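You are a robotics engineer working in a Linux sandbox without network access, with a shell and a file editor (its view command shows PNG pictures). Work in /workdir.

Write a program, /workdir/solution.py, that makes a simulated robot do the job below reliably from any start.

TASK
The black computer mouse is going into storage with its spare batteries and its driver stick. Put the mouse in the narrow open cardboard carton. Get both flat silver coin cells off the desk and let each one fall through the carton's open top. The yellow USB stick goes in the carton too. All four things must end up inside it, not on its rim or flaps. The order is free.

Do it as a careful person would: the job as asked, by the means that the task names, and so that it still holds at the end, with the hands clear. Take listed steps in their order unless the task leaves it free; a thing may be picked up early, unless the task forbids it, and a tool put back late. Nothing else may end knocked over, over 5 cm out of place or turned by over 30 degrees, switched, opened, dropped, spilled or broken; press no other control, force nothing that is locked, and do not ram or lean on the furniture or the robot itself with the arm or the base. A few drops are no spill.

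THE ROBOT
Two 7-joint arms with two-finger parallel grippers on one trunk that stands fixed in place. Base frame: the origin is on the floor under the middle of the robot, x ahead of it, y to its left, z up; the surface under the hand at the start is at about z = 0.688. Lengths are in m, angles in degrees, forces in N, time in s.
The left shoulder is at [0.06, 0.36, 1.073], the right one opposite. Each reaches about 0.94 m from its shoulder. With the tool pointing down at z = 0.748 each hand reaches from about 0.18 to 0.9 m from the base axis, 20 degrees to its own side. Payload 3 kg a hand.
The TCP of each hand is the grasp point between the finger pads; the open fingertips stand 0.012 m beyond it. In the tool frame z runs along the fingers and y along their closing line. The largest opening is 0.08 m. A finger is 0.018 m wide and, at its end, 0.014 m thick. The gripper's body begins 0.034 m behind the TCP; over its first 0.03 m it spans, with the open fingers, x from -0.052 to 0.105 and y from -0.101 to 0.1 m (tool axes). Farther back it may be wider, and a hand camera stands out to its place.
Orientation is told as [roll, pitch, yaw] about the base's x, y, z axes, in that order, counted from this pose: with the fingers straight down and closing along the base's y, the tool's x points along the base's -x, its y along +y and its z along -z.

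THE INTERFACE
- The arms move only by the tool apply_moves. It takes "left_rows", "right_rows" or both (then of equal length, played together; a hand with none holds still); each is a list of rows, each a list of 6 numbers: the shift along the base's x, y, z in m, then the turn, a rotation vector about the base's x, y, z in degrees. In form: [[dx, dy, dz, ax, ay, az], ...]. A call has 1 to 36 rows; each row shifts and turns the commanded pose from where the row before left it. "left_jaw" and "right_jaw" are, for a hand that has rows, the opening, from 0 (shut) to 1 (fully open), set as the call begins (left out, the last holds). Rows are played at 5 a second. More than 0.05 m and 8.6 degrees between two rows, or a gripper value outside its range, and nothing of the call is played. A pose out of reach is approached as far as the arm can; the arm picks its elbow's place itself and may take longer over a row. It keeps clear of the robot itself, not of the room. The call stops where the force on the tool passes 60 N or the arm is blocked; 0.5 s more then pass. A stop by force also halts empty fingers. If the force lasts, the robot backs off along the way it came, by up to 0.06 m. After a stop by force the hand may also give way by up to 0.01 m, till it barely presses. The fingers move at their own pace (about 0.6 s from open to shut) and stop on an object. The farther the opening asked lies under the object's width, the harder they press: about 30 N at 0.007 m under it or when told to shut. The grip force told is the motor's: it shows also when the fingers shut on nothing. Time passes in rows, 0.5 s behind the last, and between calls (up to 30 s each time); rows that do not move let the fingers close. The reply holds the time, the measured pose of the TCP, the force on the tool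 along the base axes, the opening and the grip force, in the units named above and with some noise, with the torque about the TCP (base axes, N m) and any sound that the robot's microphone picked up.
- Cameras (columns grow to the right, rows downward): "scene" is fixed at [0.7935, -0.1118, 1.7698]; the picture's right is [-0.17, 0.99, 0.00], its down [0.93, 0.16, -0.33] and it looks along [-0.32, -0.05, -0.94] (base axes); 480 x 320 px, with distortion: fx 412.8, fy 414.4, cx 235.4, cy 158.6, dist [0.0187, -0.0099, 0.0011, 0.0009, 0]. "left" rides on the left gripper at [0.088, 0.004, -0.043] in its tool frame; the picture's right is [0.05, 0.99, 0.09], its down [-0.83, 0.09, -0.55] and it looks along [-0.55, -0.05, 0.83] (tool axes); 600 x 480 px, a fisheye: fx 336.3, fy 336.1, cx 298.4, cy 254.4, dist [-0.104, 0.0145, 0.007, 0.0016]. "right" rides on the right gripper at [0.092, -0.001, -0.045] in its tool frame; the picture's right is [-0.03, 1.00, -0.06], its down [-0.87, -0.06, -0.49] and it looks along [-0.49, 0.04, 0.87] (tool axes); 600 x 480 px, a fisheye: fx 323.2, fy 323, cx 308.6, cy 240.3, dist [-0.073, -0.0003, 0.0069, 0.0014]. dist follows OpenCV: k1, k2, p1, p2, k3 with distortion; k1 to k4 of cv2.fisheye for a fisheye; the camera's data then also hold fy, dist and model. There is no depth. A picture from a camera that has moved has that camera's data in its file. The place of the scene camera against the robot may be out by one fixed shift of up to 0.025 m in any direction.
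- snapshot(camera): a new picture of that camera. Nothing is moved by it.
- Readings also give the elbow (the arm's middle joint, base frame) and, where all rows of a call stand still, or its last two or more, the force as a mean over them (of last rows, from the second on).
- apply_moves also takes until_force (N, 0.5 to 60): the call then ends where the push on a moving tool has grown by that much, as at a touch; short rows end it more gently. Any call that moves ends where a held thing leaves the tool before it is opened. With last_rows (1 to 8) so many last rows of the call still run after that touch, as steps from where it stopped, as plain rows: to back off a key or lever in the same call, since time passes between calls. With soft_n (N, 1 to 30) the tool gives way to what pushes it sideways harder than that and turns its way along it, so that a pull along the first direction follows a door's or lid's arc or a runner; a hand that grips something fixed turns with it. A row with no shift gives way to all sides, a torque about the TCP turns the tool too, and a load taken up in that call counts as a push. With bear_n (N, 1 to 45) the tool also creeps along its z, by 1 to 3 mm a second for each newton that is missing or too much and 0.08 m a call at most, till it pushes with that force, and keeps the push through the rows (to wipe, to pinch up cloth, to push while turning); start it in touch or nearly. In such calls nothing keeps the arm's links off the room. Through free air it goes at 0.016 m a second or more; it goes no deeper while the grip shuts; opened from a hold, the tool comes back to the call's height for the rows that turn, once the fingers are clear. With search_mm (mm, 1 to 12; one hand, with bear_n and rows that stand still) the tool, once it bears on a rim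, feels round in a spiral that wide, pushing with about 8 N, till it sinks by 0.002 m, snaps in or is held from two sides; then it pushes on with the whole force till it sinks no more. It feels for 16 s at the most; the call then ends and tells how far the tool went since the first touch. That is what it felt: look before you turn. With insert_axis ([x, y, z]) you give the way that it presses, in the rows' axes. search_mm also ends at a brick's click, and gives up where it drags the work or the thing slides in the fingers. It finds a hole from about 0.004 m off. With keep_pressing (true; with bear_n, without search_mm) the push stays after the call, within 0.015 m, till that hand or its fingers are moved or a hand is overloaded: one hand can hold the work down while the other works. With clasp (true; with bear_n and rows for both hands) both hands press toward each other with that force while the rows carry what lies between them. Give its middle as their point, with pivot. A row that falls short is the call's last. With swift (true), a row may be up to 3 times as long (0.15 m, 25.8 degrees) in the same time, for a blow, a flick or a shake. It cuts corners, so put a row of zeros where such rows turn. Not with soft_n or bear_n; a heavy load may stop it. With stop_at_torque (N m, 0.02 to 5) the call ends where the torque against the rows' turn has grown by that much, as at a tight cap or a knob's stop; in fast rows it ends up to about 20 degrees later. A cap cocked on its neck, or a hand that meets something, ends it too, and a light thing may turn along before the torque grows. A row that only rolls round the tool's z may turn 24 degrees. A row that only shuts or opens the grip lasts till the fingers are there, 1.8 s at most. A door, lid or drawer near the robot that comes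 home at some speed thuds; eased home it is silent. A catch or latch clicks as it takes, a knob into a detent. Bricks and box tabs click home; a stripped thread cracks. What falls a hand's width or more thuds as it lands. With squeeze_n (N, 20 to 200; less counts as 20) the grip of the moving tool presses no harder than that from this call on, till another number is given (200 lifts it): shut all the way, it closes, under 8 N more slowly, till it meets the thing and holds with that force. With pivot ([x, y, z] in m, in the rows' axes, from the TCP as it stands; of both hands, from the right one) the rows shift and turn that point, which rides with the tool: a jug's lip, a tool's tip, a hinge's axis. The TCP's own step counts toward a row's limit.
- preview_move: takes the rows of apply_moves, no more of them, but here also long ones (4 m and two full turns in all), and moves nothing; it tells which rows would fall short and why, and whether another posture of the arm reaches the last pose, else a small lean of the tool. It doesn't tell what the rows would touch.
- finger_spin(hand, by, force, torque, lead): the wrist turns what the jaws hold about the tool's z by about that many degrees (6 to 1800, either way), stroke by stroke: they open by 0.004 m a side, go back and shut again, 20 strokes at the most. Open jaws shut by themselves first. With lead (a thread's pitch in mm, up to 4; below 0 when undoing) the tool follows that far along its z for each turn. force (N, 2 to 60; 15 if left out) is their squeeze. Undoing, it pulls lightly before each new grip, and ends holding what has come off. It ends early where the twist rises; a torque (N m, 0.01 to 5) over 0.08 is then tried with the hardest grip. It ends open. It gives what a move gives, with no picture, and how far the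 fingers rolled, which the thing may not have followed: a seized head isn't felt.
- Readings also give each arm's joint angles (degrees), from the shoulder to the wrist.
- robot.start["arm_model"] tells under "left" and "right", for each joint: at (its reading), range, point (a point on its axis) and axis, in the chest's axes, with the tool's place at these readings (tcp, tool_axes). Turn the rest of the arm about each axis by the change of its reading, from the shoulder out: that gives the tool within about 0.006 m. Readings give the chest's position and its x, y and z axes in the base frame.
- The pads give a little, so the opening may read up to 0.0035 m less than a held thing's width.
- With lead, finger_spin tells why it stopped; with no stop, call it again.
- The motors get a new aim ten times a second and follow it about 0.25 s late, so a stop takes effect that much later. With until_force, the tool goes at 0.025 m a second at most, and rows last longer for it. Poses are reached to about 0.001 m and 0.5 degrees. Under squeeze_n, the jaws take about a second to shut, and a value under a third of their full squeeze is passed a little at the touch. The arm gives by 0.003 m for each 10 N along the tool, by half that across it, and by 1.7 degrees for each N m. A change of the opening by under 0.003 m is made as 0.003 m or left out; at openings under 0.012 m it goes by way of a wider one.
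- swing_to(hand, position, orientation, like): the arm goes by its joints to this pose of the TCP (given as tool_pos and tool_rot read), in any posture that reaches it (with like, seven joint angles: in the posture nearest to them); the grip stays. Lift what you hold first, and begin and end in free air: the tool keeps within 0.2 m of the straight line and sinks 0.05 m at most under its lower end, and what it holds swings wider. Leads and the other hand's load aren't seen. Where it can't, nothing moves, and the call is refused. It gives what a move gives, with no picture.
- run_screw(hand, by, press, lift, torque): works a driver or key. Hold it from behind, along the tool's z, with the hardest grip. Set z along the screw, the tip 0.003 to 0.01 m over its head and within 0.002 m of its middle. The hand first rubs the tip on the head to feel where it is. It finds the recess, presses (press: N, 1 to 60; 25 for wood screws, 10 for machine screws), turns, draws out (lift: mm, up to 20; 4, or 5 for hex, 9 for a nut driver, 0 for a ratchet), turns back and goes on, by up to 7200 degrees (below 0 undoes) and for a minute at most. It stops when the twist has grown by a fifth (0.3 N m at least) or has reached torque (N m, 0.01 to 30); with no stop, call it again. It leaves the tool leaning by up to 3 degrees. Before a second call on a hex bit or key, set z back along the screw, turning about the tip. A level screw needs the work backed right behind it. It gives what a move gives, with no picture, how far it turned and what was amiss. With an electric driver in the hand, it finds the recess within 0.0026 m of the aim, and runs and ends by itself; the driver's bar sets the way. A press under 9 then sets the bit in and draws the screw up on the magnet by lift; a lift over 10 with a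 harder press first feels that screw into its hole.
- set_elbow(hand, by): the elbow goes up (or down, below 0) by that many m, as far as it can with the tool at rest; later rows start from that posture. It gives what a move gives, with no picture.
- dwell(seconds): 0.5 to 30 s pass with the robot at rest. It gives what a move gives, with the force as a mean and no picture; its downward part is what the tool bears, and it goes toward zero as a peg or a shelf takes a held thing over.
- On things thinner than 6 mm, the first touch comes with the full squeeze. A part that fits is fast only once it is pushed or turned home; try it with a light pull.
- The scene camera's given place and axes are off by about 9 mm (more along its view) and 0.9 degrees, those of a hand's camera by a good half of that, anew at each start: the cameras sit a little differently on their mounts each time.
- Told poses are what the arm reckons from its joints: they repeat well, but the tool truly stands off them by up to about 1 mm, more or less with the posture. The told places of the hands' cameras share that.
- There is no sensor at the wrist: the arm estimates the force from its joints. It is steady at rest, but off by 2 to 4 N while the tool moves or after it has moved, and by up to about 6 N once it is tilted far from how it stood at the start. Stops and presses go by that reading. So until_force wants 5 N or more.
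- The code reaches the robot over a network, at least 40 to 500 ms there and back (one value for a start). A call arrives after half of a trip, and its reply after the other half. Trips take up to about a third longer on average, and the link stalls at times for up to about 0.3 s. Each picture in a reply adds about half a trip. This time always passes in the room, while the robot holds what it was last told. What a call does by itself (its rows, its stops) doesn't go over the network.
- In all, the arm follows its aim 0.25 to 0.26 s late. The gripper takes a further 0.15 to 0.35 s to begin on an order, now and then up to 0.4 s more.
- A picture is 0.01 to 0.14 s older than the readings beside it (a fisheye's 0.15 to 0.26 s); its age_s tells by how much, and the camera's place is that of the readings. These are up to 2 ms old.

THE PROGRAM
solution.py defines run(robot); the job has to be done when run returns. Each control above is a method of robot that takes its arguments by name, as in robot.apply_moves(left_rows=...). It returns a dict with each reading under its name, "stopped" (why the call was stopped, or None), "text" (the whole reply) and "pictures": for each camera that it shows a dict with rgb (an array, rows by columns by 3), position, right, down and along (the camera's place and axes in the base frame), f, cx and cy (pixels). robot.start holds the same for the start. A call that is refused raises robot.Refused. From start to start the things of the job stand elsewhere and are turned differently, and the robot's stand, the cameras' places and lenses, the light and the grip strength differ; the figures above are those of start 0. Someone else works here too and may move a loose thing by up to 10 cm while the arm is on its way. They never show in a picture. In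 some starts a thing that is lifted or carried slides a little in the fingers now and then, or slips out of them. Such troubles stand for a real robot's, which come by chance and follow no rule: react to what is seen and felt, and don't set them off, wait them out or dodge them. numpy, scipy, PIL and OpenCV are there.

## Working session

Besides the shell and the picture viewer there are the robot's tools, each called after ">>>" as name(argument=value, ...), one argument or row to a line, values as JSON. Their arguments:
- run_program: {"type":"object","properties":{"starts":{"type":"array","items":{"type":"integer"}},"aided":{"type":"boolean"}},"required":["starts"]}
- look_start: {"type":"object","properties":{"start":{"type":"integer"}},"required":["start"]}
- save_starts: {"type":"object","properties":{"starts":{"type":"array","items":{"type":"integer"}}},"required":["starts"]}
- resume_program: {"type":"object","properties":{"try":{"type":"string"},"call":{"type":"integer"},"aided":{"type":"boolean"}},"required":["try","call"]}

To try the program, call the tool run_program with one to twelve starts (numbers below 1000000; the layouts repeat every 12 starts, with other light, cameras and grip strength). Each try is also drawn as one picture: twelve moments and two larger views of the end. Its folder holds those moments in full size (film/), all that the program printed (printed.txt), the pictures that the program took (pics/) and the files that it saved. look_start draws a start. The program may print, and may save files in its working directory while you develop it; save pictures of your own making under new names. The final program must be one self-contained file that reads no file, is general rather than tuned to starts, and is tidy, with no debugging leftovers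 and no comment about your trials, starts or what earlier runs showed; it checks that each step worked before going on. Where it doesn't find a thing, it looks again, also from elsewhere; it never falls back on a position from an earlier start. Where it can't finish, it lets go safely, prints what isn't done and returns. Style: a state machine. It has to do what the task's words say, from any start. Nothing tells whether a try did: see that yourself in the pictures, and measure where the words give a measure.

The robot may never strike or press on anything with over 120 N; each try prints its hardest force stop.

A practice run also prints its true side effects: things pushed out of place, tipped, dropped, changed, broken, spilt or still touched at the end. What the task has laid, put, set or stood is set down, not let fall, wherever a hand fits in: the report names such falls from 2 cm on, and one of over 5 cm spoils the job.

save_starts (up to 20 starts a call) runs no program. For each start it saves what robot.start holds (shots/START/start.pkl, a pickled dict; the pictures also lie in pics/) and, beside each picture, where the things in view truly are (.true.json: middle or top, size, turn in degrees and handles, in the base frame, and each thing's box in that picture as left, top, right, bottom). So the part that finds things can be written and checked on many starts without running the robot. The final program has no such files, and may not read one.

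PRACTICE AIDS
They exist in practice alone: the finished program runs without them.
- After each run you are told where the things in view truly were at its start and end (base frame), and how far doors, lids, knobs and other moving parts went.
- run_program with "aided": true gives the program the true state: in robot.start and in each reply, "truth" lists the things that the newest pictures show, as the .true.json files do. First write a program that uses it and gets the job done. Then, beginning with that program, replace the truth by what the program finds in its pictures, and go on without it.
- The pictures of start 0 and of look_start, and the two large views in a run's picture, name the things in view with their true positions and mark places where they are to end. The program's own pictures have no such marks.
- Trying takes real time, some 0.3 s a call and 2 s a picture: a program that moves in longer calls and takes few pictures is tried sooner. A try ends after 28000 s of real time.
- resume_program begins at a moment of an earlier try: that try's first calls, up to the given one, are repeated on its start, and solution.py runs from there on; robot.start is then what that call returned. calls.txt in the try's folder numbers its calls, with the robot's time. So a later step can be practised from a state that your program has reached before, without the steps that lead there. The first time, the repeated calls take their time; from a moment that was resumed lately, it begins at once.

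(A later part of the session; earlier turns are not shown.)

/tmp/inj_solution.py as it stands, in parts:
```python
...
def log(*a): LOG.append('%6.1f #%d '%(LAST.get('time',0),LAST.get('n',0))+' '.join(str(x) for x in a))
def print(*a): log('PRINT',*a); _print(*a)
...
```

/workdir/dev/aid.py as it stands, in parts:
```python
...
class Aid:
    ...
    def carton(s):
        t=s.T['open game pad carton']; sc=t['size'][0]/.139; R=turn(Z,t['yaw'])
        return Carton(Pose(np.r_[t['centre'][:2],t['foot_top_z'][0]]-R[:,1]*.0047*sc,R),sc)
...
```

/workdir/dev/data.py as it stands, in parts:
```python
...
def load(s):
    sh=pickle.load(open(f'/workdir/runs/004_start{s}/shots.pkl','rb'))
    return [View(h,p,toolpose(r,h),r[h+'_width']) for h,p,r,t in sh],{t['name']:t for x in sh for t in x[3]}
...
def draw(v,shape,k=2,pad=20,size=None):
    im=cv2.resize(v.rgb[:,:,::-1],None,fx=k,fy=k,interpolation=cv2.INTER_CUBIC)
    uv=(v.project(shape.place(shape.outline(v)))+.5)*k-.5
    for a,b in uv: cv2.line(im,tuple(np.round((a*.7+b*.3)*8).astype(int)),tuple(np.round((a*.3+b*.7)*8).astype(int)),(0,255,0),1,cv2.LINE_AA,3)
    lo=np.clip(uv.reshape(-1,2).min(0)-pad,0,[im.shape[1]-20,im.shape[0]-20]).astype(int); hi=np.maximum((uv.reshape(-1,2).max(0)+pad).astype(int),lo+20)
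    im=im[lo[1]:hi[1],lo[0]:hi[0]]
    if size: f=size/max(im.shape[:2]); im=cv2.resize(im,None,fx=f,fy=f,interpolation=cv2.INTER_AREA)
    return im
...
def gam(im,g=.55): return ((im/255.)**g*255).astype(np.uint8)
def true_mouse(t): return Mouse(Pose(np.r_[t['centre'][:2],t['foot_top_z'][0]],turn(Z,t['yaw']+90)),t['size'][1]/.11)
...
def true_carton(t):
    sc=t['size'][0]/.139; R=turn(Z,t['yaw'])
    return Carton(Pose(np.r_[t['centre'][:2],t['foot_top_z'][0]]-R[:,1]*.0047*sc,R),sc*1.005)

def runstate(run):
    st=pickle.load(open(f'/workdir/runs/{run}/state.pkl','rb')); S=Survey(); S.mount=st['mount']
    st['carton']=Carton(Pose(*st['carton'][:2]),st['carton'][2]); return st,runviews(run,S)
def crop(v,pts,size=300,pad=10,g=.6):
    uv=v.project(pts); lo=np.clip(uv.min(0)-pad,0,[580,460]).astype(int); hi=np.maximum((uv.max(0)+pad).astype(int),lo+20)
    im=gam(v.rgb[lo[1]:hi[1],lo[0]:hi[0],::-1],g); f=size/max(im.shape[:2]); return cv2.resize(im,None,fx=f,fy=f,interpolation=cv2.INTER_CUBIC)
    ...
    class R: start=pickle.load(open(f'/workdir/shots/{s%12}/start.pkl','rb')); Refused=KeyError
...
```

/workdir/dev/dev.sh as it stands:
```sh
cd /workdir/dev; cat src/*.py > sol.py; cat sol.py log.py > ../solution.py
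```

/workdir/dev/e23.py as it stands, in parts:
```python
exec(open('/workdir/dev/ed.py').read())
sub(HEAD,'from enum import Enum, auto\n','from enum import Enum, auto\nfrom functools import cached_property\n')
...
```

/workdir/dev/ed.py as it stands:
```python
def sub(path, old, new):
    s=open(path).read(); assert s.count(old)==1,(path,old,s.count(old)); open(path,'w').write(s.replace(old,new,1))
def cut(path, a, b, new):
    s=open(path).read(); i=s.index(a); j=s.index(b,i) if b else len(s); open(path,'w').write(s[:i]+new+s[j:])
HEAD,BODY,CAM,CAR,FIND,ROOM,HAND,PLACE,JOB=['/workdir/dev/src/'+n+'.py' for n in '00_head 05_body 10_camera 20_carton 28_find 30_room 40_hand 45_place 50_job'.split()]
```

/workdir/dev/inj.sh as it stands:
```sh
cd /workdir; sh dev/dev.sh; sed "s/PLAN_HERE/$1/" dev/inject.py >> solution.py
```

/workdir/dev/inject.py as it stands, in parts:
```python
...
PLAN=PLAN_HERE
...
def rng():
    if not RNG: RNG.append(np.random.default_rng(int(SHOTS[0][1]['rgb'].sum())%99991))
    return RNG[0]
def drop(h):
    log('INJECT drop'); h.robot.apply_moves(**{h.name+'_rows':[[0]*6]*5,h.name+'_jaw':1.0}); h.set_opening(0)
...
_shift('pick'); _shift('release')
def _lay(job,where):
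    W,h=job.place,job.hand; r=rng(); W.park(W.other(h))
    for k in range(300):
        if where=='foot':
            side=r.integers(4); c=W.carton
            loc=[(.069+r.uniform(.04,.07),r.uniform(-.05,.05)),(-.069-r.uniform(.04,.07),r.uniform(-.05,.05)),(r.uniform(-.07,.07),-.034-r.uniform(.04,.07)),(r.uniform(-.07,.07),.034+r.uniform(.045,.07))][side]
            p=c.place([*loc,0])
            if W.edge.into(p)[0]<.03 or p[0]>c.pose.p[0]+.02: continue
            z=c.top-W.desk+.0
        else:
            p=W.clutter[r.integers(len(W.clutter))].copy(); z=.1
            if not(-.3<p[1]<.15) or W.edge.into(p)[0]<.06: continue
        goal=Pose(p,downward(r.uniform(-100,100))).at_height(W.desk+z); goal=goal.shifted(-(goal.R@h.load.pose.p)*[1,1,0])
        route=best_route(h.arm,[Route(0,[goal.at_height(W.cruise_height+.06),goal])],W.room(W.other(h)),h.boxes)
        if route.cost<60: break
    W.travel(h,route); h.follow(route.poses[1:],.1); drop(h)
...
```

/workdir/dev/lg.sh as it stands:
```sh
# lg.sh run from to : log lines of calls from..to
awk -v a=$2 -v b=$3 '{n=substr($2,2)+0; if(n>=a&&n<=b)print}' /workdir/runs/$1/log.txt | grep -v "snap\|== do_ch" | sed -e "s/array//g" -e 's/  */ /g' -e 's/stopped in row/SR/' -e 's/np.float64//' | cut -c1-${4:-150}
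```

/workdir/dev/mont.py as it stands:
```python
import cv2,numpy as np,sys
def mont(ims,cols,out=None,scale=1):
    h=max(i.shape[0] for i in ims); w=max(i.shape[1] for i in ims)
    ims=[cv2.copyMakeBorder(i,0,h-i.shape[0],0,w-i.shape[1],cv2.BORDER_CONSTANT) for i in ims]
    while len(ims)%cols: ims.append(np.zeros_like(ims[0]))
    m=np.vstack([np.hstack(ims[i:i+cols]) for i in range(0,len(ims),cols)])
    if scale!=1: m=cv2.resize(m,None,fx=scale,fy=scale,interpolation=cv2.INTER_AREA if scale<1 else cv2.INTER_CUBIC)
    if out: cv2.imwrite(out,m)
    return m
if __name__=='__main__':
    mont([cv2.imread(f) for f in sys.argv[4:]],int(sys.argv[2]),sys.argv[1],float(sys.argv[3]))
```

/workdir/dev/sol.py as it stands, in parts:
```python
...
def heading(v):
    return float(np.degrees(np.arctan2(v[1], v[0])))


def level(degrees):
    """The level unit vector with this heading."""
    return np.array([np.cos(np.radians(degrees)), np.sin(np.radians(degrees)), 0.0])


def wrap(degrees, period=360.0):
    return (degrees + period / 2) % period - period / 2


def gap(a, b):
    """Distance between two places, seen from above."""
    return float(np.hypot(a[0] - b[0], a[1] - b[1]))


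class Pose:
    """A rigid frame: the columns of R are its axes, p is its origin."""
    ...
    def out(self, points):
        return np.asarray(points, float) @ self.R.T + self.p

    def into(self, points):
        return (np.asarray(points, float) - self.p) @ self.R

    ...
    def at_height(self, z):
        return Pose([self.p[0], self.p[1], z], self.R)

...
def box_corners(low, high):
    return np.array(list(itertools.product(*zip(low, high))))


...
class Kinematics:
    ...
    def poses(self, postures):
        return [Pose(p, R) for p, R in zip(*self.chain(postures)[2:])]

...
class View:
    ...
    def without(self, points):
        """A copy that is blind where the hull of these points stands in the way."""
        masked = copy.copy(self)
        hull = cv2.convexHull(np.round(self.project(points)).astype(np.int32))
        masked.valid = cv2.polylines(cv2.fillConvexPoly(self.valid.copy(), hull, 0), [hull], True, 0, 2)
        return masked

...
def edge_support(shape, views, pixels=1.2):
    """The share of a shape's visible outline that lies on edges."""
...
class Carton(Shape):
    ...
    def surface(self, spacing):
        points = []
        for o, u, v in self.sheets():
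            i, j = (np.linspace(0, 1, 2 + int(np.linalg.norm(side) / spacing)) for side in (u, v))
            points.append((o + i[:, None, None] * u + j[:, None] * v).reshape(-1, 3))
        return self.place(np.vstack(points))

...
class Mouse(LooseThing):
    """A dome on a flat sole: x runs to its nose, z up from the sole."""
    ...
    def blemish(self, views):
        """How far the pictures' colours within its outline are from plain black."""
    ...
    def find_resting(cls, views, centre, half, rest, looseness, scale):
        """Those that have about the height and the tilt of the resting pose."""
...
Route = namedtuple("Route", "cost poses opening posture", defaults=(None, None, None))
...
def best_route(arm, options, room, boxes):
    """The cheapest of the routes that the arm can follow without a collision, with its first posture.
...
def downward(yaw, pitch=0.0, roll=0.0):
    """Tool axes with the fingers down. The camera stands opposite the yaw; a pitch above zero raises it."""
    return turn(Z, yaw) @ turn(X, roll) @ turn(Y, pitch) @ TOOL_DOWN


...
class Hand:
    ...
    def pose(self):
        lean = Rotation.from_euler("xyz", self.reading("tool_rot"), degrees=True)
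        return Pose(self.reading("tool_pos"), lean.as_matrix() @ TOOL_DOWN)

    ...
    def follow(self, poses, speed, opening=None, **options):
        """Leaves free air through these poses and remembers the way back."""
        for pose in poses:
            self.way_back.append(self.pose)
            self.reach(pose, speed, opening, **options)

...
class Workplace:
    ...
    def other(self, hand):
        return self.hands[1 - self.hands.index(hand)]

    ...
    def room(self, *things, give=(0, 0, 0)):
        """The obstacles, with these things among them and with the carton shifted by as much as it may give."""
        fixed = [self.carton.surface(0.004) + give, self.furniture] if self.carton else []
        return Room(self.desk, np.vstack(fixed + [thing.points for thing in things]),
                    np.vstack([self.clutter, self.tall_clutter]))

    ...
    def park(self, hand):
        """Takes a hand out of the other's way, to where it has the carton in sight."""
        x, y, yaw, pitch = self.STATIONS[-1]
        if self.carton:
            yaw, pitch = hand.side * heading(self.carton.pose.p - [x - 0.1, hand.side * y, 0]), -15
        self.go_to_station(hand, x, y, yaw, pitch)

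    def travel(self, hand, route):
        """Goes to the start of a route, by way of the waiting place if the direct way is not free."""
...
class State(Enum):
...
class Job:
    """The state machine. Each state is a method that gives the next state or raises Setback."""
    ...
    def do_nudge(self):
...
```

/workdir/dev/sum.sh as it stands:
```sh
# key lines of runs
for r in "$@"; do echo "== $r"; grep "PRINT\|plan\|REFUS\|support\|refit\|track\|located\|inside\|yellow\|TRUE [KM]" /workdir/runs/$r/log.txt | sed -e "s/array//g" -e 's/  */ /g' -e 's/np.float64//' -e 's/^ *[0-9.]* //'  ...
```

```bash
cd /workdir && cat > dev/slips.py <<'EOF'
import glob,re,sys,pickle,os
num=lambda s:[float(x) for x in re.findall(r'-?\d+\.?\d*',s)]
tot=0;withs=0
for f in sorted(glob.glob('runs/0[1-9]*_start*/log.txt')):
    if f.split('/')[1]<(sys.argv[1] if sys.argv[1:] else '012'): continue
    L=open(f).read().split('\n'); tot+=1
    d=[l for l in L if ' desk ' in l and 'cpu' in l]
    if not d: continue
    desk=num(d[0].split('desk')[1])[0]; out=[]; inj=False
    for i,l in enumerate(L):
        if 'INJECT drop' in l: inj=True
        if 'slipped' in l and 'PRINT' in l:
            mv=[x for x in L[:i] if ' F [' in x][-1]; p=num(mv.split('[')[1]); k='M' if 'mouse' in l else 'U' if 'USB' in l else 'c'
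            s=f"{'inj-' if inj else ''}{k}:{l.split()[3][:4]} h{p[2]-desk:.2f}"
            if k=='M':
                t=[x for x in L[i-3:] if 'TRUE M' in x][:2]
                t=[x for x in t if float(x.split()[0])<float(l.split()[0])+40]
                if t: q=num(t[-1].split('TRUE M')[1]); s+=f" off{((q[0]-p[0])**2+(q[1]-p[1])**2)**.5:.2f} tilt{q[4]:.0f}"
            out.append(s); inj=False
    if out: print(f.split('/')[1],' | '.join(out))
print(tot)
EOF
python3 dev/slips.py; sh dev/lg.sh 019_start32 150 260 110 | grep -v TRUE | sed -n '/track/,$p' | cut -c1-90 | head -60
```

```text
017_start1 c:rele h0.22
017_start5 c:pick h0.04
017_start7 U:pick h0.25 | c:rele h0.27
018_start9 M:pick h0.06 off0.02 tilt0
019_start26 M:pick h0.11 off0.01 tilt0
019_start28 U:pick h0.23 | M:rele h0.38 off0.13 tilt169
019_start32 c:pick h0.17 | c:pick h0.17
019_start34 c:rele h0.17
020_start27 inj-M:hand h0.26 off0.04 tilt171 | inj-M:hand h0.27 off0.03 tilt169
020_start28 c:pick h0.11 | inj-M:hand h0.25 off0.05 tilt169 | inj-M:hand h0.30 off0.03 tilt169
020_start29 c:find h0.39 | c:pick h0.22 | inj-M:hand h0.25 off0.04 tilt169 | inj-M:hand h0.30 off0.03 tilt169
020_start7 c:pick h0.26 | c:find h0.44 | M:hand h0.32 off0.05 tilt0
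022_start27 inj-M:hand h0.30 off0.01 tilt0
022_start28 c:rele h0.27 | U:pick h0.19 | inj-M:hand h0.33 off0.02 tilt0
022_start7 c:rele h0.26 | M:pick h0.19 off0.01 tilt0 | M:pick h0.39 off0.10 tilt168
024_start27 inj-M:hand h0.30 off0.01 tilt0
024_start28 c:rele h0.27 | inj-M:hand h0.33 off0.01 tilt0 | inj-M:hand h0.26 off0.06 tilt169
024_start7 c:pick h0.24 | c:rele h0.26 | c:pick h0.26 | c:rele h0.27 | c:pick h0.22 | inj-M:hand h0.28 off0.01 tilt0 | M:hand h0.25 off0.04 tilt0
025_start53 inj-M:hand h0.21 off0.33 tilt169
025_start58 inj-M:hand h0.20 off0.28 tilt0
50
 459.5 #258 track [ 0.5161 -0.5771 0.7592] 2.7 0.74 0.14
 462.3 #259 apply r [0.538, -0.5758, 0.8196] [0, 0, 3] w 0.08 F [-1.0, 0.0, 0.0] 
```

```bash
cd /workdir && python3 - <<'EOF'
exec(open('/workdir/dev/ed.py').read())
cut('dev/inject.py','def _lay(job',None,'''def _keys(job):
    W,h=job.place,job.hand; r=rng(); W.park(W.other(h))
    for k in range(300):
        p=W.clutter[r.integers(len(W.clutter))].copy()
        if not(job.mouse_origin[1]+.1<p[1]<.15) or not .05<W.edge.into(p)[0]<.2: continue
        goal=Pose(p,downward(r.uniform(0,90),r.uniform(-30,0))).at_height(W.desk+r.uniform(.25,.38))
        route=best_route(h.arm,[Route(0,[goal.at_height(W.desk+.39),goal])],W.room(W.other(h)),h.boxes)
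        if route.cost<60: break
    W.travel(h,route); h.follow(route.poses[1:],.1); drop(h)
_ho=Job.do_hand_over
def ho(job):
    if PLAN and PLAN[0]=='keys': PLAN.pop(0); _keys(job)
    if PLAN and PLAN[0]=='foot': PLAN[0]='foot2'; return State.SET_DOWN
    return _ho(job)
Job.do_hand_over=ho
_pk=Job.do_pick
def pk(job):
    if PLAN and PLAN[0]=='foot2':
        PLAN.pop(0); W=job.place; m=job.thing; T=cKDTree(W.carton.surface(.005)); sl=[]
        for w in range(0,360,10):
            for d in np.arange(.01,.2,.005):
                if T.query(m.points+d*level(w))[0].min()<.008: sl.append(((d+.008)*level(w),300*d)); break
        log('INJECT push',len(sl))
        if sl:
            W.slides_from=lambda p:sl
            try: return job.do_nudge()
            finally: del W.slides_from
    return _pk(job)
Job.do_pick=pk
''')
EOF
sh dev/inj.sh "['foot','keys']"
```

```text
(no output)
```

>>> run_program(
  starts=[48,52,53,58],
  aided=true,
)

```text
start 48: the program ran to its end; ended at 1655 s after 999 calls; force stops 0; side effects: spare keyboard fn was pressed out of turn; spare keyboard left was pressed out of turn; picture: runs/026_start48/film.png
truly, at the start (base frame, m): mouse middle [0.517, -0.54, 0.709], turned -86.0 degrees; open game pad carton middle [0.673, 0.11, 0.787], turned 178.0 degrees; old coin cell middle [0.497, 0.098, 0.692], turned 3.0 degrees; coin cell middle [0.57, 0.117, 0.692], turned 112.0 degrees; usb stick middle [0.577, -0.029, 0.695], turned -53.0 degrees; front keyboard space key middle [0.514, -0.256, 0.716], slid to -0.0 (shut 0.0, open 0.003); front keyboard b key middle [0.531, -0.252, 0.715], slid to -0.0 (shut 0.0, open 0.003); front keyboard v key middle [0.53, -0.235, 0.715], slid to -0.0 (shut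 0.0, open 0.003); front keyboard n key middle [0.532, -0.27, 0.715], slid to -0.0 (shut 0.0, open 0.003); front keyboard c key middle [0.529, -0.217, 0.715], slid to -0.0 (shut 0.0, open 0.003); front keyboard m key middle [0.533, -0.288, 0.715], slid to -0.0 (shut 0.0, open 0.003); front keyboard g key middle [0.548, -0.243, 0.715], slid to -0.0 (shut 0.0, open 0.003); front keyboard h key middle [0.549, -0.26, 0.715], slid to -0.0 (shut 0.0, open 0.003); front keyboard f key middle [0.547, -0.225, 0.715], slid to -0.0 (shut 0.0, open 0.003); front keyboard left alt key middle [0.51, -0.19, 0.716], slid to -0.0 (shut 0.0, open 0.003); front keyboard x key middle [0.528, -0.2, 0.715], slid to -0.0 (shut 0.0, open 0.003)
truly, at the end (base frame, m): mouse middle [0.679, 0.103, 0.743], turned -2.0 degrees; open game pad carton middle [0.673, 0.111, 0.787], turned 178.0 degrees; usb stick middle [0.644, 0.099, 0.717], turned 178.0 degrees; microphone middle [0.442, -0.654, 0.859], turned to -0.1 degrees (shut -20.0, open 30.0); front keyboard right control key middle [0.522, -0.388, 0.716], slid to -0.0 (shut 0.0, open 0.003); front keyboard left arrow key middle [0.523, -0.412, 0.716], slid to -0.0 (shut 0.0, open 0.003); front keyboard menu key middle [0.52, -0.366, 0.716], slid to -0.0 (shut 0.0, open 0.003); front keyboard down arrow key middle [0.524, -0.43, 0.716], slid to -0.0 (shut 0.0, open 0.003); front keyboard function key middle [0.519, -0.344, 0.716], slid to -0.0 (shut 0.0, open 0.003); front keyboard right arrow key middle [0.525, -0.448, 0.716], slid to -0.0 (shut 0.0, open 0.003); front keyboard right shift key middle [0.538, -0.374, 0.716], slid to -0.0 (shut 0.0, open 0.003); front keyboard right alt key middle [0.518, -0.322, 0.716], slid to -0.0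 (shut 0.0, open 0.003); front keyboard up arrow key middle [0.542, -0.429, 0.715], slid to -0.0 (shut 0.0, open 0.003); front keyboard slash key middle [0.537, -0.341, 0.715], slid to -0.0 (shut 0.0, open 0.003); front keyboard enter key middle [0.556, -0.377, 0.715], slid to -0.0 (shut 0.0, open 0.003); front keyboard dot key middle [0.536, -0.323, 0.715], slid to -0.0 (shut 0.0, open 0.003)
truly, parts that move: front keyboard space key slides from 0 (shut) to 3 (open) mm: -0 at the start, -0 to -0 on the way, -0 at the end; front keyboard b key slides from 0 (shut) to 3 (open) mm: -0 at the start, -0 to -0 on the way, -0 at the end; front keyboard v key slides from 0 (shut) to 3 (open) mm: -0 at the start, -0 to -0 on the way, -0 at the end; front keyboard n key slides from 0 (shut) to 3 (open) mm: -0 at the start, -0 to -0 on the way, -0 at the end; front keyboard c key slides from 0 (shut) to 3 (open) mm: -0 at the start, -0 to -0 on the way, -0 at the end; front keyboard m key slides from 0 (shut) to 3 (open) mm: -0 at the start, -0 to -0 on the way, -0 at the end; front keyboard g key slides from 0 (shut) to 3 (open) mm: -0 at the start, -0 to -0 on the way, -0 at the end; front keyboard h key slides from 0 (shut) to 3 (open) mm: -0 at the start, -0 to -0 on the way, -0 at the end
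pick: the coin cell is no longer where it was
pick: the right hand finds no free way to the mouse
pick: the right hand finds no free way to the mouse
hand_over: the mouse slipped out of the fingers
pick: the mouse is no longer where it was
pick: the right hand fell short of its aim (out of reach)
pick: the mouse is no longer where it was
pick: the right hand finds no free way to the mouse
nudge: the right hand fell short of its aim (stopped in row 5 (right hand): the force on the tool changed by as much as was asked; the commanded pose now lies on the row's line, as far along as the tool got)
pick: the right hand fell short of its aim (out of reach)
pick: the right hand fell short of its aim (stopped in row 7 (right hand): the force on the tool changed by as much as was asked; the commanded pose now lies on the row's line, as far along as the tool got)
pick: the mouse is no longer where it was

start 52: the program ran to its end; ended at 957 s after 552 calls; force stops 0; side effects: mouse was dropped, not set down; picture: runs/026_start52/film.png
truly, at the start (base frame, m): mouse middle [0.564, -0.567, 0.816], turned -82.0 degrees; open game pad carton middle [0.779, 0.244, 0.906], turned 67.0 degrees; old coin cell middle [0.567, 0.17, 0.796], turned -98.0 degrees; coin cell middle [0.502, 0.194, 0.796], turned 144.0 degrees; usb stick middle [0.589, 0.028, 0.799], turned -171.0 degrees
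truly, at the end (base frame, m): mouse middle [0.566, -0.208, 0.85], turned -63.0 degrees; open game pad carton middle [0.78, 0.244, 0.906], turned 67.0 degrees; old coin cell middle [0.783, 0.245, 0.8], turned 60.0 degrees; microphone middle [0.487, -0.705, 0.99], turned to -0.0 degrees (shut -20.0, open 30.0)
truly, parts that move: microphone gain knob turns from 0 (shut) to 240 (open) degrees: 0 at the start, 0 to 0 on the way, 0 at the end; microphone turns from -20 (shut) to 30 (open) degrees: -0 at the start, -0 to -0 on the way, -0 at the end; microphone mute button slides from 0 (shut) to 2 (open) mm: -0 at the start, -0 to -0 on the way, -0 at the end; microphone light button slides from 0 (shut) to 2 (open) mm: -0 at the start, -0 to -0 on the way, -0 at the end; battery tester test button slides from 0 (shut) to 2 (open) mm: -0 at the start, -0 to -0 on the way, -0 at the end; rear keyboard left control key slides from 0 (shut) to 4 (open) mm: -0 at the start, -0 to -0 on the way, -0 at the end; rear keyboard left shift key slides from 0 (shut) to 4 (open) mm: -0 at the start, -0 to -0 on the way, -0 at the end; front keyboard escape key slides from 0 (shut) to 4 (open) mm: -0 at the start, -0 to -0 on the way, -0 at the end
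pick: the right hand finds no free way to the mouse
pick: the right hand finds no free way to the mouse
hand_over: the mouse slipped out of the fingers
Not done: one mouse is not in the carton.

start 53: the program ran to its end; ended at 969 s after 555 calls; force stops 0; side effects: none; picture: runs/026_start53/film.png
truly, at the start (base frame, m): mouse middle [0.666, -0.562, 0.746], turned -76.0 degrees; open game pad carton middle [0.733, 0.125, 0.828], turned 156.0 degrees; old coin cell middle [0.628, 0.127, 0.728], turned 20.0 degrees; coin cell middle [0.553, 0.082, 0.728], turned -100.0 degrees; usb stick middle [0.627, -0.025, 0.73], turned 166.0 degrees
truly, at the end (base frame, m): mouse middle [0.634, -0.249, 0.777], turned -45.0 degrees; open game pad carton middle [0.733, 0.125, 0.828], turned 157.0 degrees; old coin cell middle [0.726, 0.118, 0.732], turned 10.0 degrees; coin cell middle [0.754, 0.131, 0.732], turned 136.0 degrees; usb stick middle [0.719, 0.143, 0.734], turned 133.0 degrees
truly, parts that move: microphone gain knob turns from 0 (shut) to 240 (open) degrees: 0 at the start, 0 to 0 on the way, 0 at the end; microphone turns from -20 (shut) to 30 (open) degrees: -0 at the start, -0 to -0 on the way, -0 at the end; battery tester test button slides from 0 (shut) to 2 (open) mm: -0 at the start, -0 to -0 on the way, -0 at the end; lead tester power switch turns from -7 (shut) to 7 (open) degrees: -7 at the start, -7 to -7 on the way, -7 at the end; rear keyboard left control key slides from 0 (shut) to 3 (open) mm: -0 at the start, -0 to -0 on the way, -0 at the end; rear keyboard caps lock key slides from 0 (shut) to 3 (open) mm: -0 at the start, -0 to -0 on the way, -0 at the end; rear keyboard left shift key slides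 from 0 (shut) to 3 (open) mm: -0 at the start, -0 to -0 on the way, -0 at the end; rear keyboard tab key slides from 0 (shut) to 3 (open) mm: -0 at the start, -0 to -0 on the way, -0 at the end
pick: the right hand finds no free way to the mouse
pick: the right hand finds no free way to the mouse
hand_over: the mouse slipped out of the fingers
Not done: one mouse is not in the carton.

start 58: the program ran to its end; ended at 766 s after 423 calls; force stops 0; side effects: none; picture: runs/026_start58/film.png
truly, at the start (base frame, m): mouse middle [0.607, -0.463, 0.739], turned -78.0 degrees; open game pad carton middle [0.662, 0.203, 0.819], turned 155.0 degrees; old coin cell middle [0.632, 0.025, 0.721], turned 66.0 degrees; coin cell middle [0.528, 0.224, 0.721], turned -125.0 degrees; usb stick middle [0.61, 0.083, 0.724], turned -34.0 degrees; microphone gain knob middle [0.546, -0.594, 0.938], turned to 0.0 degrees (shut 0.0, open 240.0); monitor screen middle [0.91, -0.337, 0.96], turned to -0.0 degrees (shut -4.0, open 16.0); microphone middle [0.546, -0.589, 0.894], turned to -0.0 degrees (shut -20.0, open 30.0); front keyboard menu key middle [0.586, -0.283, 0.745], slid to -0.0 (shut 0.0, open 0.003); front keyboard function key middle [0.581, -0.261, 0.745], slid to -0.0 (shut 0.0, open 0.003); front keyboard right control key middle [0.59, -0.306, 0.745], slid to -0.0 (shut 0.0, open 0.003); front keyboard right shift key middle [0.605, -0.289, 0.745], slid to -0.0 (shut 0.0, open 0.003); front keyboard slash key middle [0.599, -0.255, 0.745], slid to -0.0 (shut 0.0, open 0.003); front keyboard right alt key middle [0.577, -0.239, 0.745], slid to -0.0 (shut 0.0, open 0.003); front keyboard dot key middle [0.595, -0.237, 0.745], slid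 to -0.0 (shut 0.0, open 0.003); front keyboard quote key middle [0.618, -0.261, 0.745], slid to -0.0 (shut 0.0, open 0.003)
truly, at the end (base frame, m): mouse middle [0.687, 0.2, 0.78], turned -40.0 degrees; open game pad carton middle [0.662, 0.203, 0.819], turned 155.0 degrees; old coin cell middle [0.644, 0.222, 0.725], turned 32.0 degrees; usb stick middle [0.675, 0.186, 0.727], turned 49.0 degrees; microphone gain knob middle [0.546, -0.594, 0.938], turned to 0.0 degrees (shut 0.0, open 240.0); microphone middle [0.546, -0.589, 0.894], turned to -0.0 degrees (shut -20.0, open 30.0); microphone light button middle [0.517, -0.629, 0.891], slid to -0.0 (shut 0.0, open 0.002)
truly, parts that move: microphone gain knob turns from 0 (shut) to 240 (open) degrees: 0 at the start, 0 to 0 on the way, 0 at the end; monitor screen turns from -4 (shut) to 16 (open) degrees: -0 at the start, -0 to -0 on the way, -0 at the end; microphone turns from -20 (shut) to 30 (open) degrees: -0 at the start, -0 to -0 on the way, -0 at the end; front keyboard menu key slides from 0 (shut) to 3 (open) mm: -0 at the start, -0 to -0 on the way, -0 at the end; front keyboard function key slides from 0 (shut) to 3 (open) mm: -0 at the start, -0 to -0 on the way, -0 at the end; front keyboard right control key slides from 0 (shut) to 3 (open) mm: -0 at the start, -0 to -0 on the way, -0 at the end; front keyboard right shift key slides from 0 (shut) to 3 (open) mm: -0 at the start, -0 to -0 on the way, -0 at the end; front keyboard slash key slides from 0 (shut) to 3 (open) mm: -0 at the start, -0 to -0 on the way, -0 at the end
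hand_over: the mouse slipped out of the fingers
```

```bash
cd /workdir && for s in 48 52 53 58; do echo == $s; grep "PRINT\|TRUE M\|== do_s\|== do_nudge\|INJECT\|find (.mouse\|track\|plan" runs/026_start$s/log.txt | sed -e "s/array//g" -e 's/  */ /g' -e 's/^ *[0-9.]* //' | cut -c1-105 | sed -n '/INJECT drop/,$p' | head -$([ $s = 48 ] && echo 34 || echo 9); done; cat > /tmp/v.py <<'EOF'
import sys; sys.path.insert(0,'/workdir/dev')
from data import *
ims=[]
for s in (48,52,53,58):
    run=f'026_start{s}'; st,V=runstate(run)
    n=[int(l.split()[1][1:]) for l in open(f'/workdir/runs/{run}/log.txt') if 'INJECT drop' in l][0]
    W=[v for v in V if v.r['n']>n and 'mouse' in v.T][:5]
    c=np.array(W[0].T['mouse']['centre']); print(s,c-[0,0,st['desk']],W[0].T['mouse']['tilt'])
    for v in W: ims.append(crop(v,c+box_corners([-.09,-.09,0],[.09,.09,0]),260))
mont(ims,5,'/tmp/a.png',1)
EOF
python3 /tmp/v.py
```

```text
== 48
#349 INJECT drop
#350 TRUE M [0.651, -0.384, 0.739] -79.0 1
#351 PRINT hand_over: the mouse slipped out of the fingers
#374 > find ('mouse', []) 7.2s
#374 == do_search
#423 > find ('mouse', []) 11.4s
#449 > find ('mouse', []) 8.9s
#449 > find ('mouse_faint', [([0.667, -0.3753], -152, 0.39)]) 3.6s
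#449 > plan (26, '[0.648, -0.385, 0.73][1, 4, -152]', 0.08, [-81, 25, 87, 111, -27, 66, -192]) 0.2s
#461 track [ 0.6649 -0.3769 0.7067] -152.0 0.36 0.2
#461 PRINT pick: the mouse is no longer where it was
#491 > find ('mouse', []) 7.2s
#491 > find ('mouse_faint', [([0.7107, -0.3403], -85, 0.49), ([0.7099, -0.3397], -85, 0.44), ([0.7033, -0
#491 > plan (283, '[0.712, -0.36, 0.714][-3, 16, 94]', 0.08, [9, 15, 0, 97, -18, 67, -78]) 0.2s
#502 track [ 0.7105 -0.3397 0.6896] -84.1 0.43 0.39
#503 TRUE M [0.652, -0.394, 0.736] -80.0 2
#503 PRINT pick: the right hand fell short of its aim (out of reach)
#504 TRUE M [0.653, -0.385, 0.74] -76.0 1
#527 > find ('mouse', []) 6.6s
#527 == do_search
#577 > find ('mouse', []) 11.6s
#603 > find ('mouse', []) 8.2s
#603 > find ('mouse_faint', [([0.6672, -0.3767], -152, 0.37)]) 3.5s
#603 > plan (24, '[0.65, -0.385, 0.734][3, -2, -152]', 0.08, [-70, 25, 79, 106, -30, 73, -190]) 0.2s
#615 track [ 0.6649 -0.378 0.7091] -148.0 0.35 0.21
#615 PRINT pick: the mouse is no longer where it was
#645 > find ('mouse', []) 8.6s
#645 > find ('mouse_faint', [([0.7107, -0.3432], 88, 0.47), ([0.7078, -0.343], -89, 0.39)]) 3.9s
#645 PRINT pick: the right hand finds no free way to the mouse
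#645 == do_nudge
#645 > plan (103, '[0.7, -0.34, 0.707][0, 0, -15]', 0.02, [3, 9, 0, 105, 0, 67, 18]) 2.0s
#651 TRUE M [0.653, -0.387, 0.739] -78.0 1 ('right', ([ -5., -55., 350.]), ([ -6., -58., -2.]))
#652 TRUE M [0.653, -0.393, 0.74] -80.0 1 ('right', ([ -6., -58., -2.]), ([ -8., -63., -11.]))
#652 PRINT nudge: the right hand fell short of its aim (stopped in row 5 (right hand): the force on the t
== 52
#320 INJECT drop
#321 TRUE M [0.566, -0.208, 0.85] -63.0 1
#322 PRINT hand_over: the mouse slipped out of the fingers
#341 > find ('mouse', []) 6.2s
#341 == do_search
#392 > find ('mouse', []) 11.8s
#392 == do_search
#445 > find ('mouse', []) 11.6s
#445 == do_search
== 53
#325 INJECT drop
#326 TRUE M [0.634, -0.249, 0.777] -45.0 1
#327 PRINT hand_over: the mouse slipped out of the fingers
#348 > find ('mouse', []) 9.3s
#348 == do_search
#397 > find ('mouse', []) 11.9s
#397 == do_search
#450 > find ('mouse', []) 11.9s
#450 == do_search
== 58
#269 INJECT drop
#270 TRUE M [0.704, -0.115, 0.77] -62.0 0
#271 PRINT hand_over: the mouse slipped out of the fingers
#291 > find ('mouse', []) 9.8s
#291 == do_search
#342 > find ('mouse', []) 11.4s
#366 > find ('mouse', []) 9.0s
#366 > find ('mouse_faint', [([0.7093, -0.112], 24, 0.4), ([0.7147, -0.1108], 24, 0.37)]) 3.5s
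#366 > plan (22, '[0.727, -0.104, 0.769][-1, -3, 24]', 0.08, [21, 27, 0, 75, -1, 75, -2]) 0.2s
48 [ 0.651  -0.384   0.0494] 1
52 [ 0.566  -0.208   0.0565] 1
53 [ 0.634  -0.249   0.0509] 1
58 [ 0.704  -0.115   0.0503] 0
```

View /tmp/a.png

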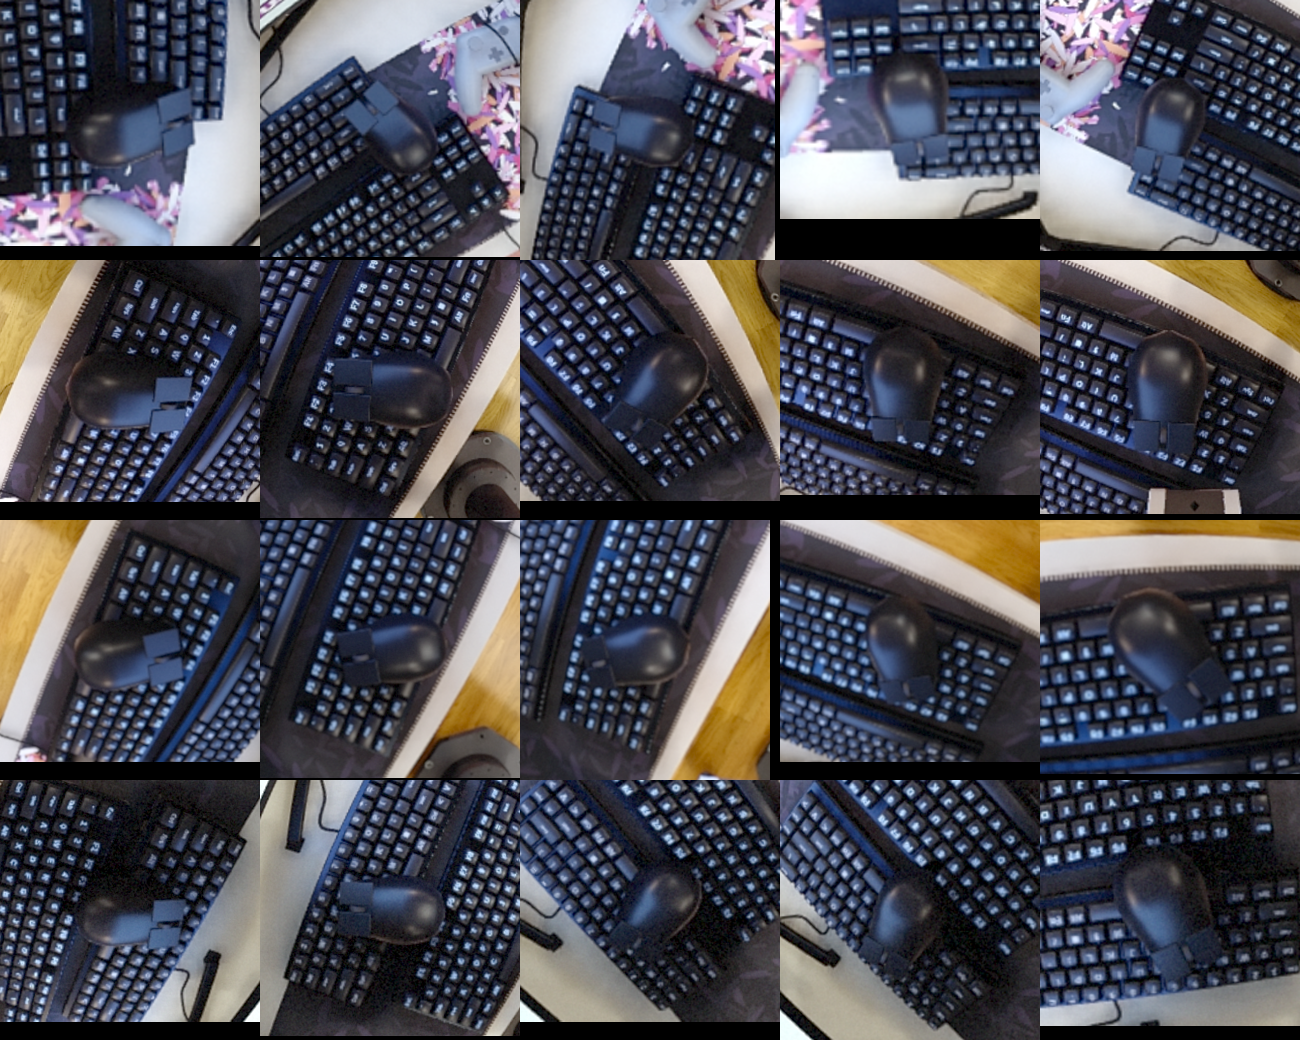

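```bash
cd /workdir/dev && sed -n 1,94p src/20_carton.py; cat t9.py; grep -h "TRUE M" ../runs/026_start58/log.txt | tail -9 | cut -c1-150
```

```text
# ---------------------------------------------------------------- fitting shapes to edges

def desk_height(cloud):
    """The lowest well-filled level of the point cloud above the floor."""
    z = np.sort(cloud[cloud[:, 2] > 0.4, 2])
    if len(z) < 30:
        return None
    count = np.searchsorted(z, z + 0.003) - np.searchsorted(z, z - 0.003)
    height = z[np.argmax(count >= 0.3 * count.max())]
    for _ in range(8):
        height = z[np.abs(z - height) < 0.0025].mean()
    return float(height)


def find_edges(view, pieces, reach, plain_black):
    """Looks across short 3-D line pieces (n, 2, 3) for an edge within so many pixels.

    Gives the edge's pixel place, its normal, its offset and a strength from 0 to 1.
    Round a thing that is plain black, an edge counts the less the more goes on at its inner side."""
    t = np.linspace(0.08, 0.92, 9)[None, :, None]
    uv = view.project(pieces[:, :1] * (1 - t) + pieces[:, 1:] * t)
    normal = unit(uv[:, -1] - uv[:, 0])[:, ::-1] * [1, -1]
    offsets = np.arange(-reach - 2 - 3 * plain_black, reach + 2.1, 0.5)
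    probe = uv[:, :, None] + offsets[:, None] * normal[:, None, None]
    profile = np.sqrt(bilinear(view.lifted if plain_black else view.rgb, probe) + np.float32(10))
    steps = profile[:, :, 3:] - profile[:, :, :-3]
    slope = np.linalg.norm(steps.mean(1), axis=2)
    clutter = 0.6 * steps.var(1).sum(2)[:, 1:-1]
    before, here, after = slope[:, :-2], slope[:, 1:-1], slope[:, 2:]
    if plain_black:
        clutter[:, 5:] += np.maximum.accumulate(here ** 2, axis=1)[:, :-5]
    at = offsets[1:-4] + 0.75
    strength = here ** 2 / (here ** 2 + 0.2 ** 2 + clutter) * ((here >= before) & (here > after))
    best = (strength * here ** 0.3 * np.exp(-0.5 * (at / (0.7 * reach)) ** 2)).argmax(1)
    before, here, after, strength = (a[np.arange(len(best)), best] for a in (before, here, after, strength))
    offset = at[best] + np.clip(0.25 * (after - before) / (2 * here - before - after + 1e-9), -0.5, 0.5)
    seen = bilinear(view.valid, uv).min(1) > 0.99
    return uv[:, 4] + offset[:, None] * normal, normal, offset, strength * seen


def fit_shape(shape, views, sigma, reaches):
    """Moves a shape till its outlines lie on edges in all views.

    sigma tells how far its place, its turn (radians) and its scale may be off."""
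    sigma = np.asarray(sigma, float)

    def moved(x):
        return type(shape)(shape.pose.nudged(x * sigma), shape.scale + x[6] * sigma[6])

    x = np.zeros(7)
    for reach in reaches:
        now, targets = moved(x), []
        for view in views:
            pieces = now.outline(view)
            if len(pieces):
                uv, normal, _, strength = find_edges(view, now.place(pieces), reach, shape.PLAIN_BLACK)
                targets.append((view, pieces.mean(1), uv, normal, strength))

        def residuals(y):
            trial, parts = moved(y), [y]
            for view, middles, uv, normal, strength in targets:
                miss = ((view.project(trial.place(middles)) - uv) * normal).sum(1)
                parts.append(strength * miss / np.sqrt(1 + (miss / (0.4 * reach)) ** 2))
            return np.concatenate(parts)

        x = least_squares(residuals, x, method="lm", max_nfev=60).x
    return moved(x)


def edge_support(shape, views, pixels=1.2):
    """The share of a shape's visible outline that lies on edges."""
    total, count = 0.0, 0
    for view in views:
        pieces = shape.place(shape.outline(view))
        pieces = pieces[view.sees(pieces).all(1)]
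        if len(pieces):
            _, _, offset, strength = find_edges(view, pieces, 3, shape.PLAIN_BLACK)
            slack = pixels + 0.25 / np.linalg.norm(pieces[:, 0] - view.pose.p, axis=1)
            total += (strength * (np.abs(offset) < slack)).sum()
            count += len(pieces)
    return total / max(count, 12)


class Shape:
    """A rigid thing of known proportions, at a pose and a scale."""

    PLAIN_BLACK = False

    def __init__(self, pose, scale):
        self.pose, self.scale = pose, scale

    def place(self, points):
        return self.pose.out(np.asarray(points, float) * self.scale)

# benchmark of mouse finds with variants: python3 t9.py variant_file [quick]
from data import *
import sol,re
from multiprocessing import Pool
if sys.argv[1]!='-': exec(open(sys.argv[1]).read(),sol.__dict__)
def cases(runs):
    jobs=[]
    for run in runs:
        L=open(f'/workdir/runs/{run}/log.txt').read().split('\n')
        jobs.append((run,[(max([int(l.split()[1][1:]) for l in L if '== do_' in l and int(l.split()[1][1:])<n]),n) for n in sorted({int(l.split()[1][1:]) for l in L if "> find ('mouse'" in l})]))
    return jobs
def job(a):
    run,ns=a; outs=[]
    st,V=runstate(run); c=st['carton']; desk=st['desk']
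    for n0,n in ns:
        views=[v.without(c.screen) for v in V if n0<v.r['n']<=n]
        T=[v.T['mouse'] for v in views if 'mouse' in v.T]
        if not T: continue
        t=T[-1]; far=len(views)>5
        out=f"{run[2:].replace('start','')} {n} {'far ' if far else 'near'} t{t['tilt']}"
        for rest,loose in Mouse.RESTS[:2] if t['tilt']>90 or FULL else Mouse.RESTS[:1]:
            f=list(Mouse.find_resting(views,*(Mouse.SEARCH_AREA if far else (t['centre'],.2)),Pose(desk*Z+c.scale*rest.p,rest.R),loose,c.scale))
            tr=[(s,m) for m,s in f if gap(m.pose.p,t['centre'])<.03]; fa=[s for m,s in f if gap(m.pose.p,t['centre'])>=.03]
            if tr:
                s,m=max(tr,key=lambda x:x[0]); out+=" | %.2f %s y%d"%(s,np.round((m.place([0,0,.0185])-t['centre'])*1e3).astype(int).tolist(),wrap(heading(m.pose.R[:,0])-t['yaw']-(90 if t['tilt']<90 else -90)))
            else: out+=' | -'
            out+=' f%.2f'%max(fa,default=0)
        outs.append(out.replace(', ',','))
    return '\n'.join(outs)
FULL=len(sys.argv)>2
if FULL: jobs=cases([os.path.basename(r) for p in sys.argv[2:] for r in sorted(glob.glob('/workdir/runs/'+p))])
else: jobs=[('020_start7',[(425,448),(467,490),(515,564)]),('020_start27',[(248,269),(308,330),(396,418),(418,465)]),('020_start29',[(336,358),(417,439)]),('019_start28',cases(['019_start28'])[0][1][1:4]),('020_start28',cases(['020_start28'])[0][1][-3:])]
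with Pool(2) as p:
    for o in p.imap(job,jobs): print(o)
   0.0 #0    TRUE M [0.607, -0.463, 0.739] -78.0 0
 339.9 #196    TRUE M [0.606, -0.461, 0.739] -78.0 0 ('right', array([21., -1.,  5.]), array([22.,  1.,  5.]))
 412.5 #229    TRUE M [0.598, 0.087, 0.739] -121.0 0 ('right', array([-64.,   1.,  -1.]), array([-46.,  -3.,  -2.]))
 492.7 #270    TRUE M [0.704, -0.115, 0.77] -62.0 0
 691.5 #382    TRUE M [0.699, -0.114, 1.118] -62.0 6 ('right', array([23., -1., -3.]), array([25., -0.,  1.]))
 718.4 #397    TRUE M [0.589, 0.044, 0.88] 28.0 50 ('left', array([ 2., -2., 50.]), array([ 4., -1., 52.])) ('right', array([25., -1.,  1.]), array([2
 737.2 #407    TRUE M [0.664, 0.209, 0.997] -25.0 95 ('left', array([ 4.,  0., 52.]), array([ 4., -0., 54.]))
 752.7 #416    TRUE M [0.687, 0.2, 0.78] -40.0 85
```

```bash
cd /workdir/dev && cat > mcases.py <<'EOF'
# collects near-view cases of a displaced mouse into cache/mcases.pkl
from data import *
out=[]
for f in sorted(glob.glob('/workdir/runs/0[12]*_start*/state.pkl')):
    run=f.split('/')[-2]
    if run<'018' or run[:3] in('021','023'): continue
    L=open(f'/workdir/runs/{run}/log.txt').read().split('\n'); N=lambda l:int(l.split()[1][1:])
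    ns=[(max([N(l) for l in L if '== do_' in l and N(l)<n]),n) for n in sorted({N(l) for l in L if "> find ('mouse'" in l})]
    if len(ns)<3: continue
    st,V=runstate(run); seen=[]; first=None
    for n0,n in ns:
        views=[v for v in V if n0<v.r['n']<=n]; T=[v.T['mouse'] for v in views if 'mouse' in v.T]
        if not T: continue
        t=T[-1]; first=first or t['centre']
        if len(views)>5 or gap(t['centre'],first)<.05 or sum(gap(t['centre'],s)<.01 for s in seen)>=1+(t['centre'][2]-st['desk']>.04): continue
        seen.append(t['centre']); K=[v.T['open game pad carton'] for v in V if v.r['n']<=n and 'open game pad carton' in v.T][-1]
        close=[v for v in V if n<v.r['n']<=n+17 and v.hand==views[0].hand and gap(v.tool.p,t['centre'])<.06 and v.tool.p[2]<st['desk']+.17]
        out.append(dict(name=f"{run[1:].replace('start','')}#{n}",views=[v.without(true_carton(K).screen) for v in views],close=close,t=t,desk=st['desk'],scale=st['carton'].scale,clutter=st['clutter']))
        print(out[-1]['name'],len(views),len(close),t['tilt'],round(t['centre'][2]-st['desk'],3),end=' | ')
pickle.dump(out,open('cache/mcases.pkl','wb'))
EOF
python3 mcases.py; cat > t18.py <<'EOF'
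from data import *
C=[c for c in pickle.load(open('cache/mcases.pkl','rb')) if c['t']['centre'][2]-c['desk']>.04]
ims=[]
for c in C:
    t=c['t']; m=true_mouse(t); m.scale=c['scale']; V=c['views']
    f=list(Mouse.find_resting(V,t['centre'],.2,Pose((c['desk']+.031*c['scale'])*Z),.3,c['scale']))
    print(c['name'],'sole',round((m.pose.p[2]-c['desk'])/c['scale'],4),'true sup %.2f blem %.2f'%(edge_support(m,V),m.blemish(V)),[(round(gap(x.pose.p,m.pose.p)*1e3),round(wrap(heading(x.pose.R[:,0])-t['yaw']-90)),round(float(s),2)) for x,s in f][:4])
    if len(ims)<10 and c['name'][:5] not in [x for x,_ in ims]: 
        for v in V[:2]:
            v=copy.copy(v); v.rgb=gam(v.rgb); ims.append((c['name'][:5],draw(v,m,4,30,330)))
mont([i for _,i in ims],4,'/tmp/a.png',1)
EOF
python3 t18.py
```

```text
19_28#293 5 0 169 0.018 | 20_27#330 5 0 171 0.017 | 20_27#418 5 0 169 0.017 | 20_28#313 5 0 169 0.018 | 20_28#395 5 0 169 0.018 | 20_29#358 5 0 169 0.016 | 20_29#439 5 0 169 0.016 | 20_7#490 5 0 0 0.019 | 22_27#359 5 0 0 0.021 | 22_27#471 5 2 0 0.021 | 22_28#336 5 0 0 0.022 | 22_7#357 5 0 168 0.016 | 24_27#292 5 0 0 0.021 | 24_27#407 5 1 0 0.021 | 24_28#406 5 0 0 0.021 | 24_28#541 5 0 169 0.017 | 24_7#459 5 0 0 0.019 | 24_7#595 5 0 0 0.019 | 25_53#238 5 0 169 -0.709 | 25_58#240 5 0 0 -0.695 | 26_48#248 5 0 0 0.019 | 26_48#280 5 0 0 0.019 | 26_48#330 5 2 0 0.019 | 26_48#374 5 0 1 0.049 | 26_48#449 5 1 1 0.049 | 26_52#221 5 0 0 0.022 | 26_52#251 5 0 0 0.022 | 26_52#301 5 1 0 0.022 | 26_52#341 5 0 1 0.056 | 26_53#228 5 0 0 0.02 | 26_53#259 5 0 0 0.02 | 26_53#306 5 1 0 0.02 | 26_53#348 5 0 1 0.051 | 26_58#220 5 0 0 0.019 | 26_58#251 5 1 0 0.019 | 26_58#291 5 0 0 0.05 | 26_58#366 5 2 0 0.05 | 26_48#374 sole 0.03 true sup 0.42 blem 0.09 [(116, -91, 0.31), (113, -12, 0.19), (32, -124, 0.25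), (147, -109, 0.22)]
26_48#449 sole 0.03 true sup 0.40 blem 0.09 [(112, -101, 0.32), (62, -94, 0.23), (161, 80, 0.23), (35, 60, 0.27)]
26_52#341 sole 0.0285 true sup 0.51 blem 0.12 [(42, 74, 0.22), (131, -106, 0.23), (6, 16, 0.34), (104, 73, 0.2)]
26_53#348 sole 0.0282 true sup 0.45 blem 0.09 [(147, 157, 0.26), (175, -130, 0.17), (159, -131, 0.22), (69, -113, 0.14)]
26_58#291 sole 0.029 true sup 0.52 blem 0.12 [(203, -100, 0.29), (173, -109, 0.33), (176, 164, 0.28), (146, 72, 0.18)]
26_58#366 sole 0.029 true sup 0.56 blem 0.13 [(175, -109, 0.33), (211, 82, 0.31), (148, 68, 0.13), (176, 163, 0.26)]
```

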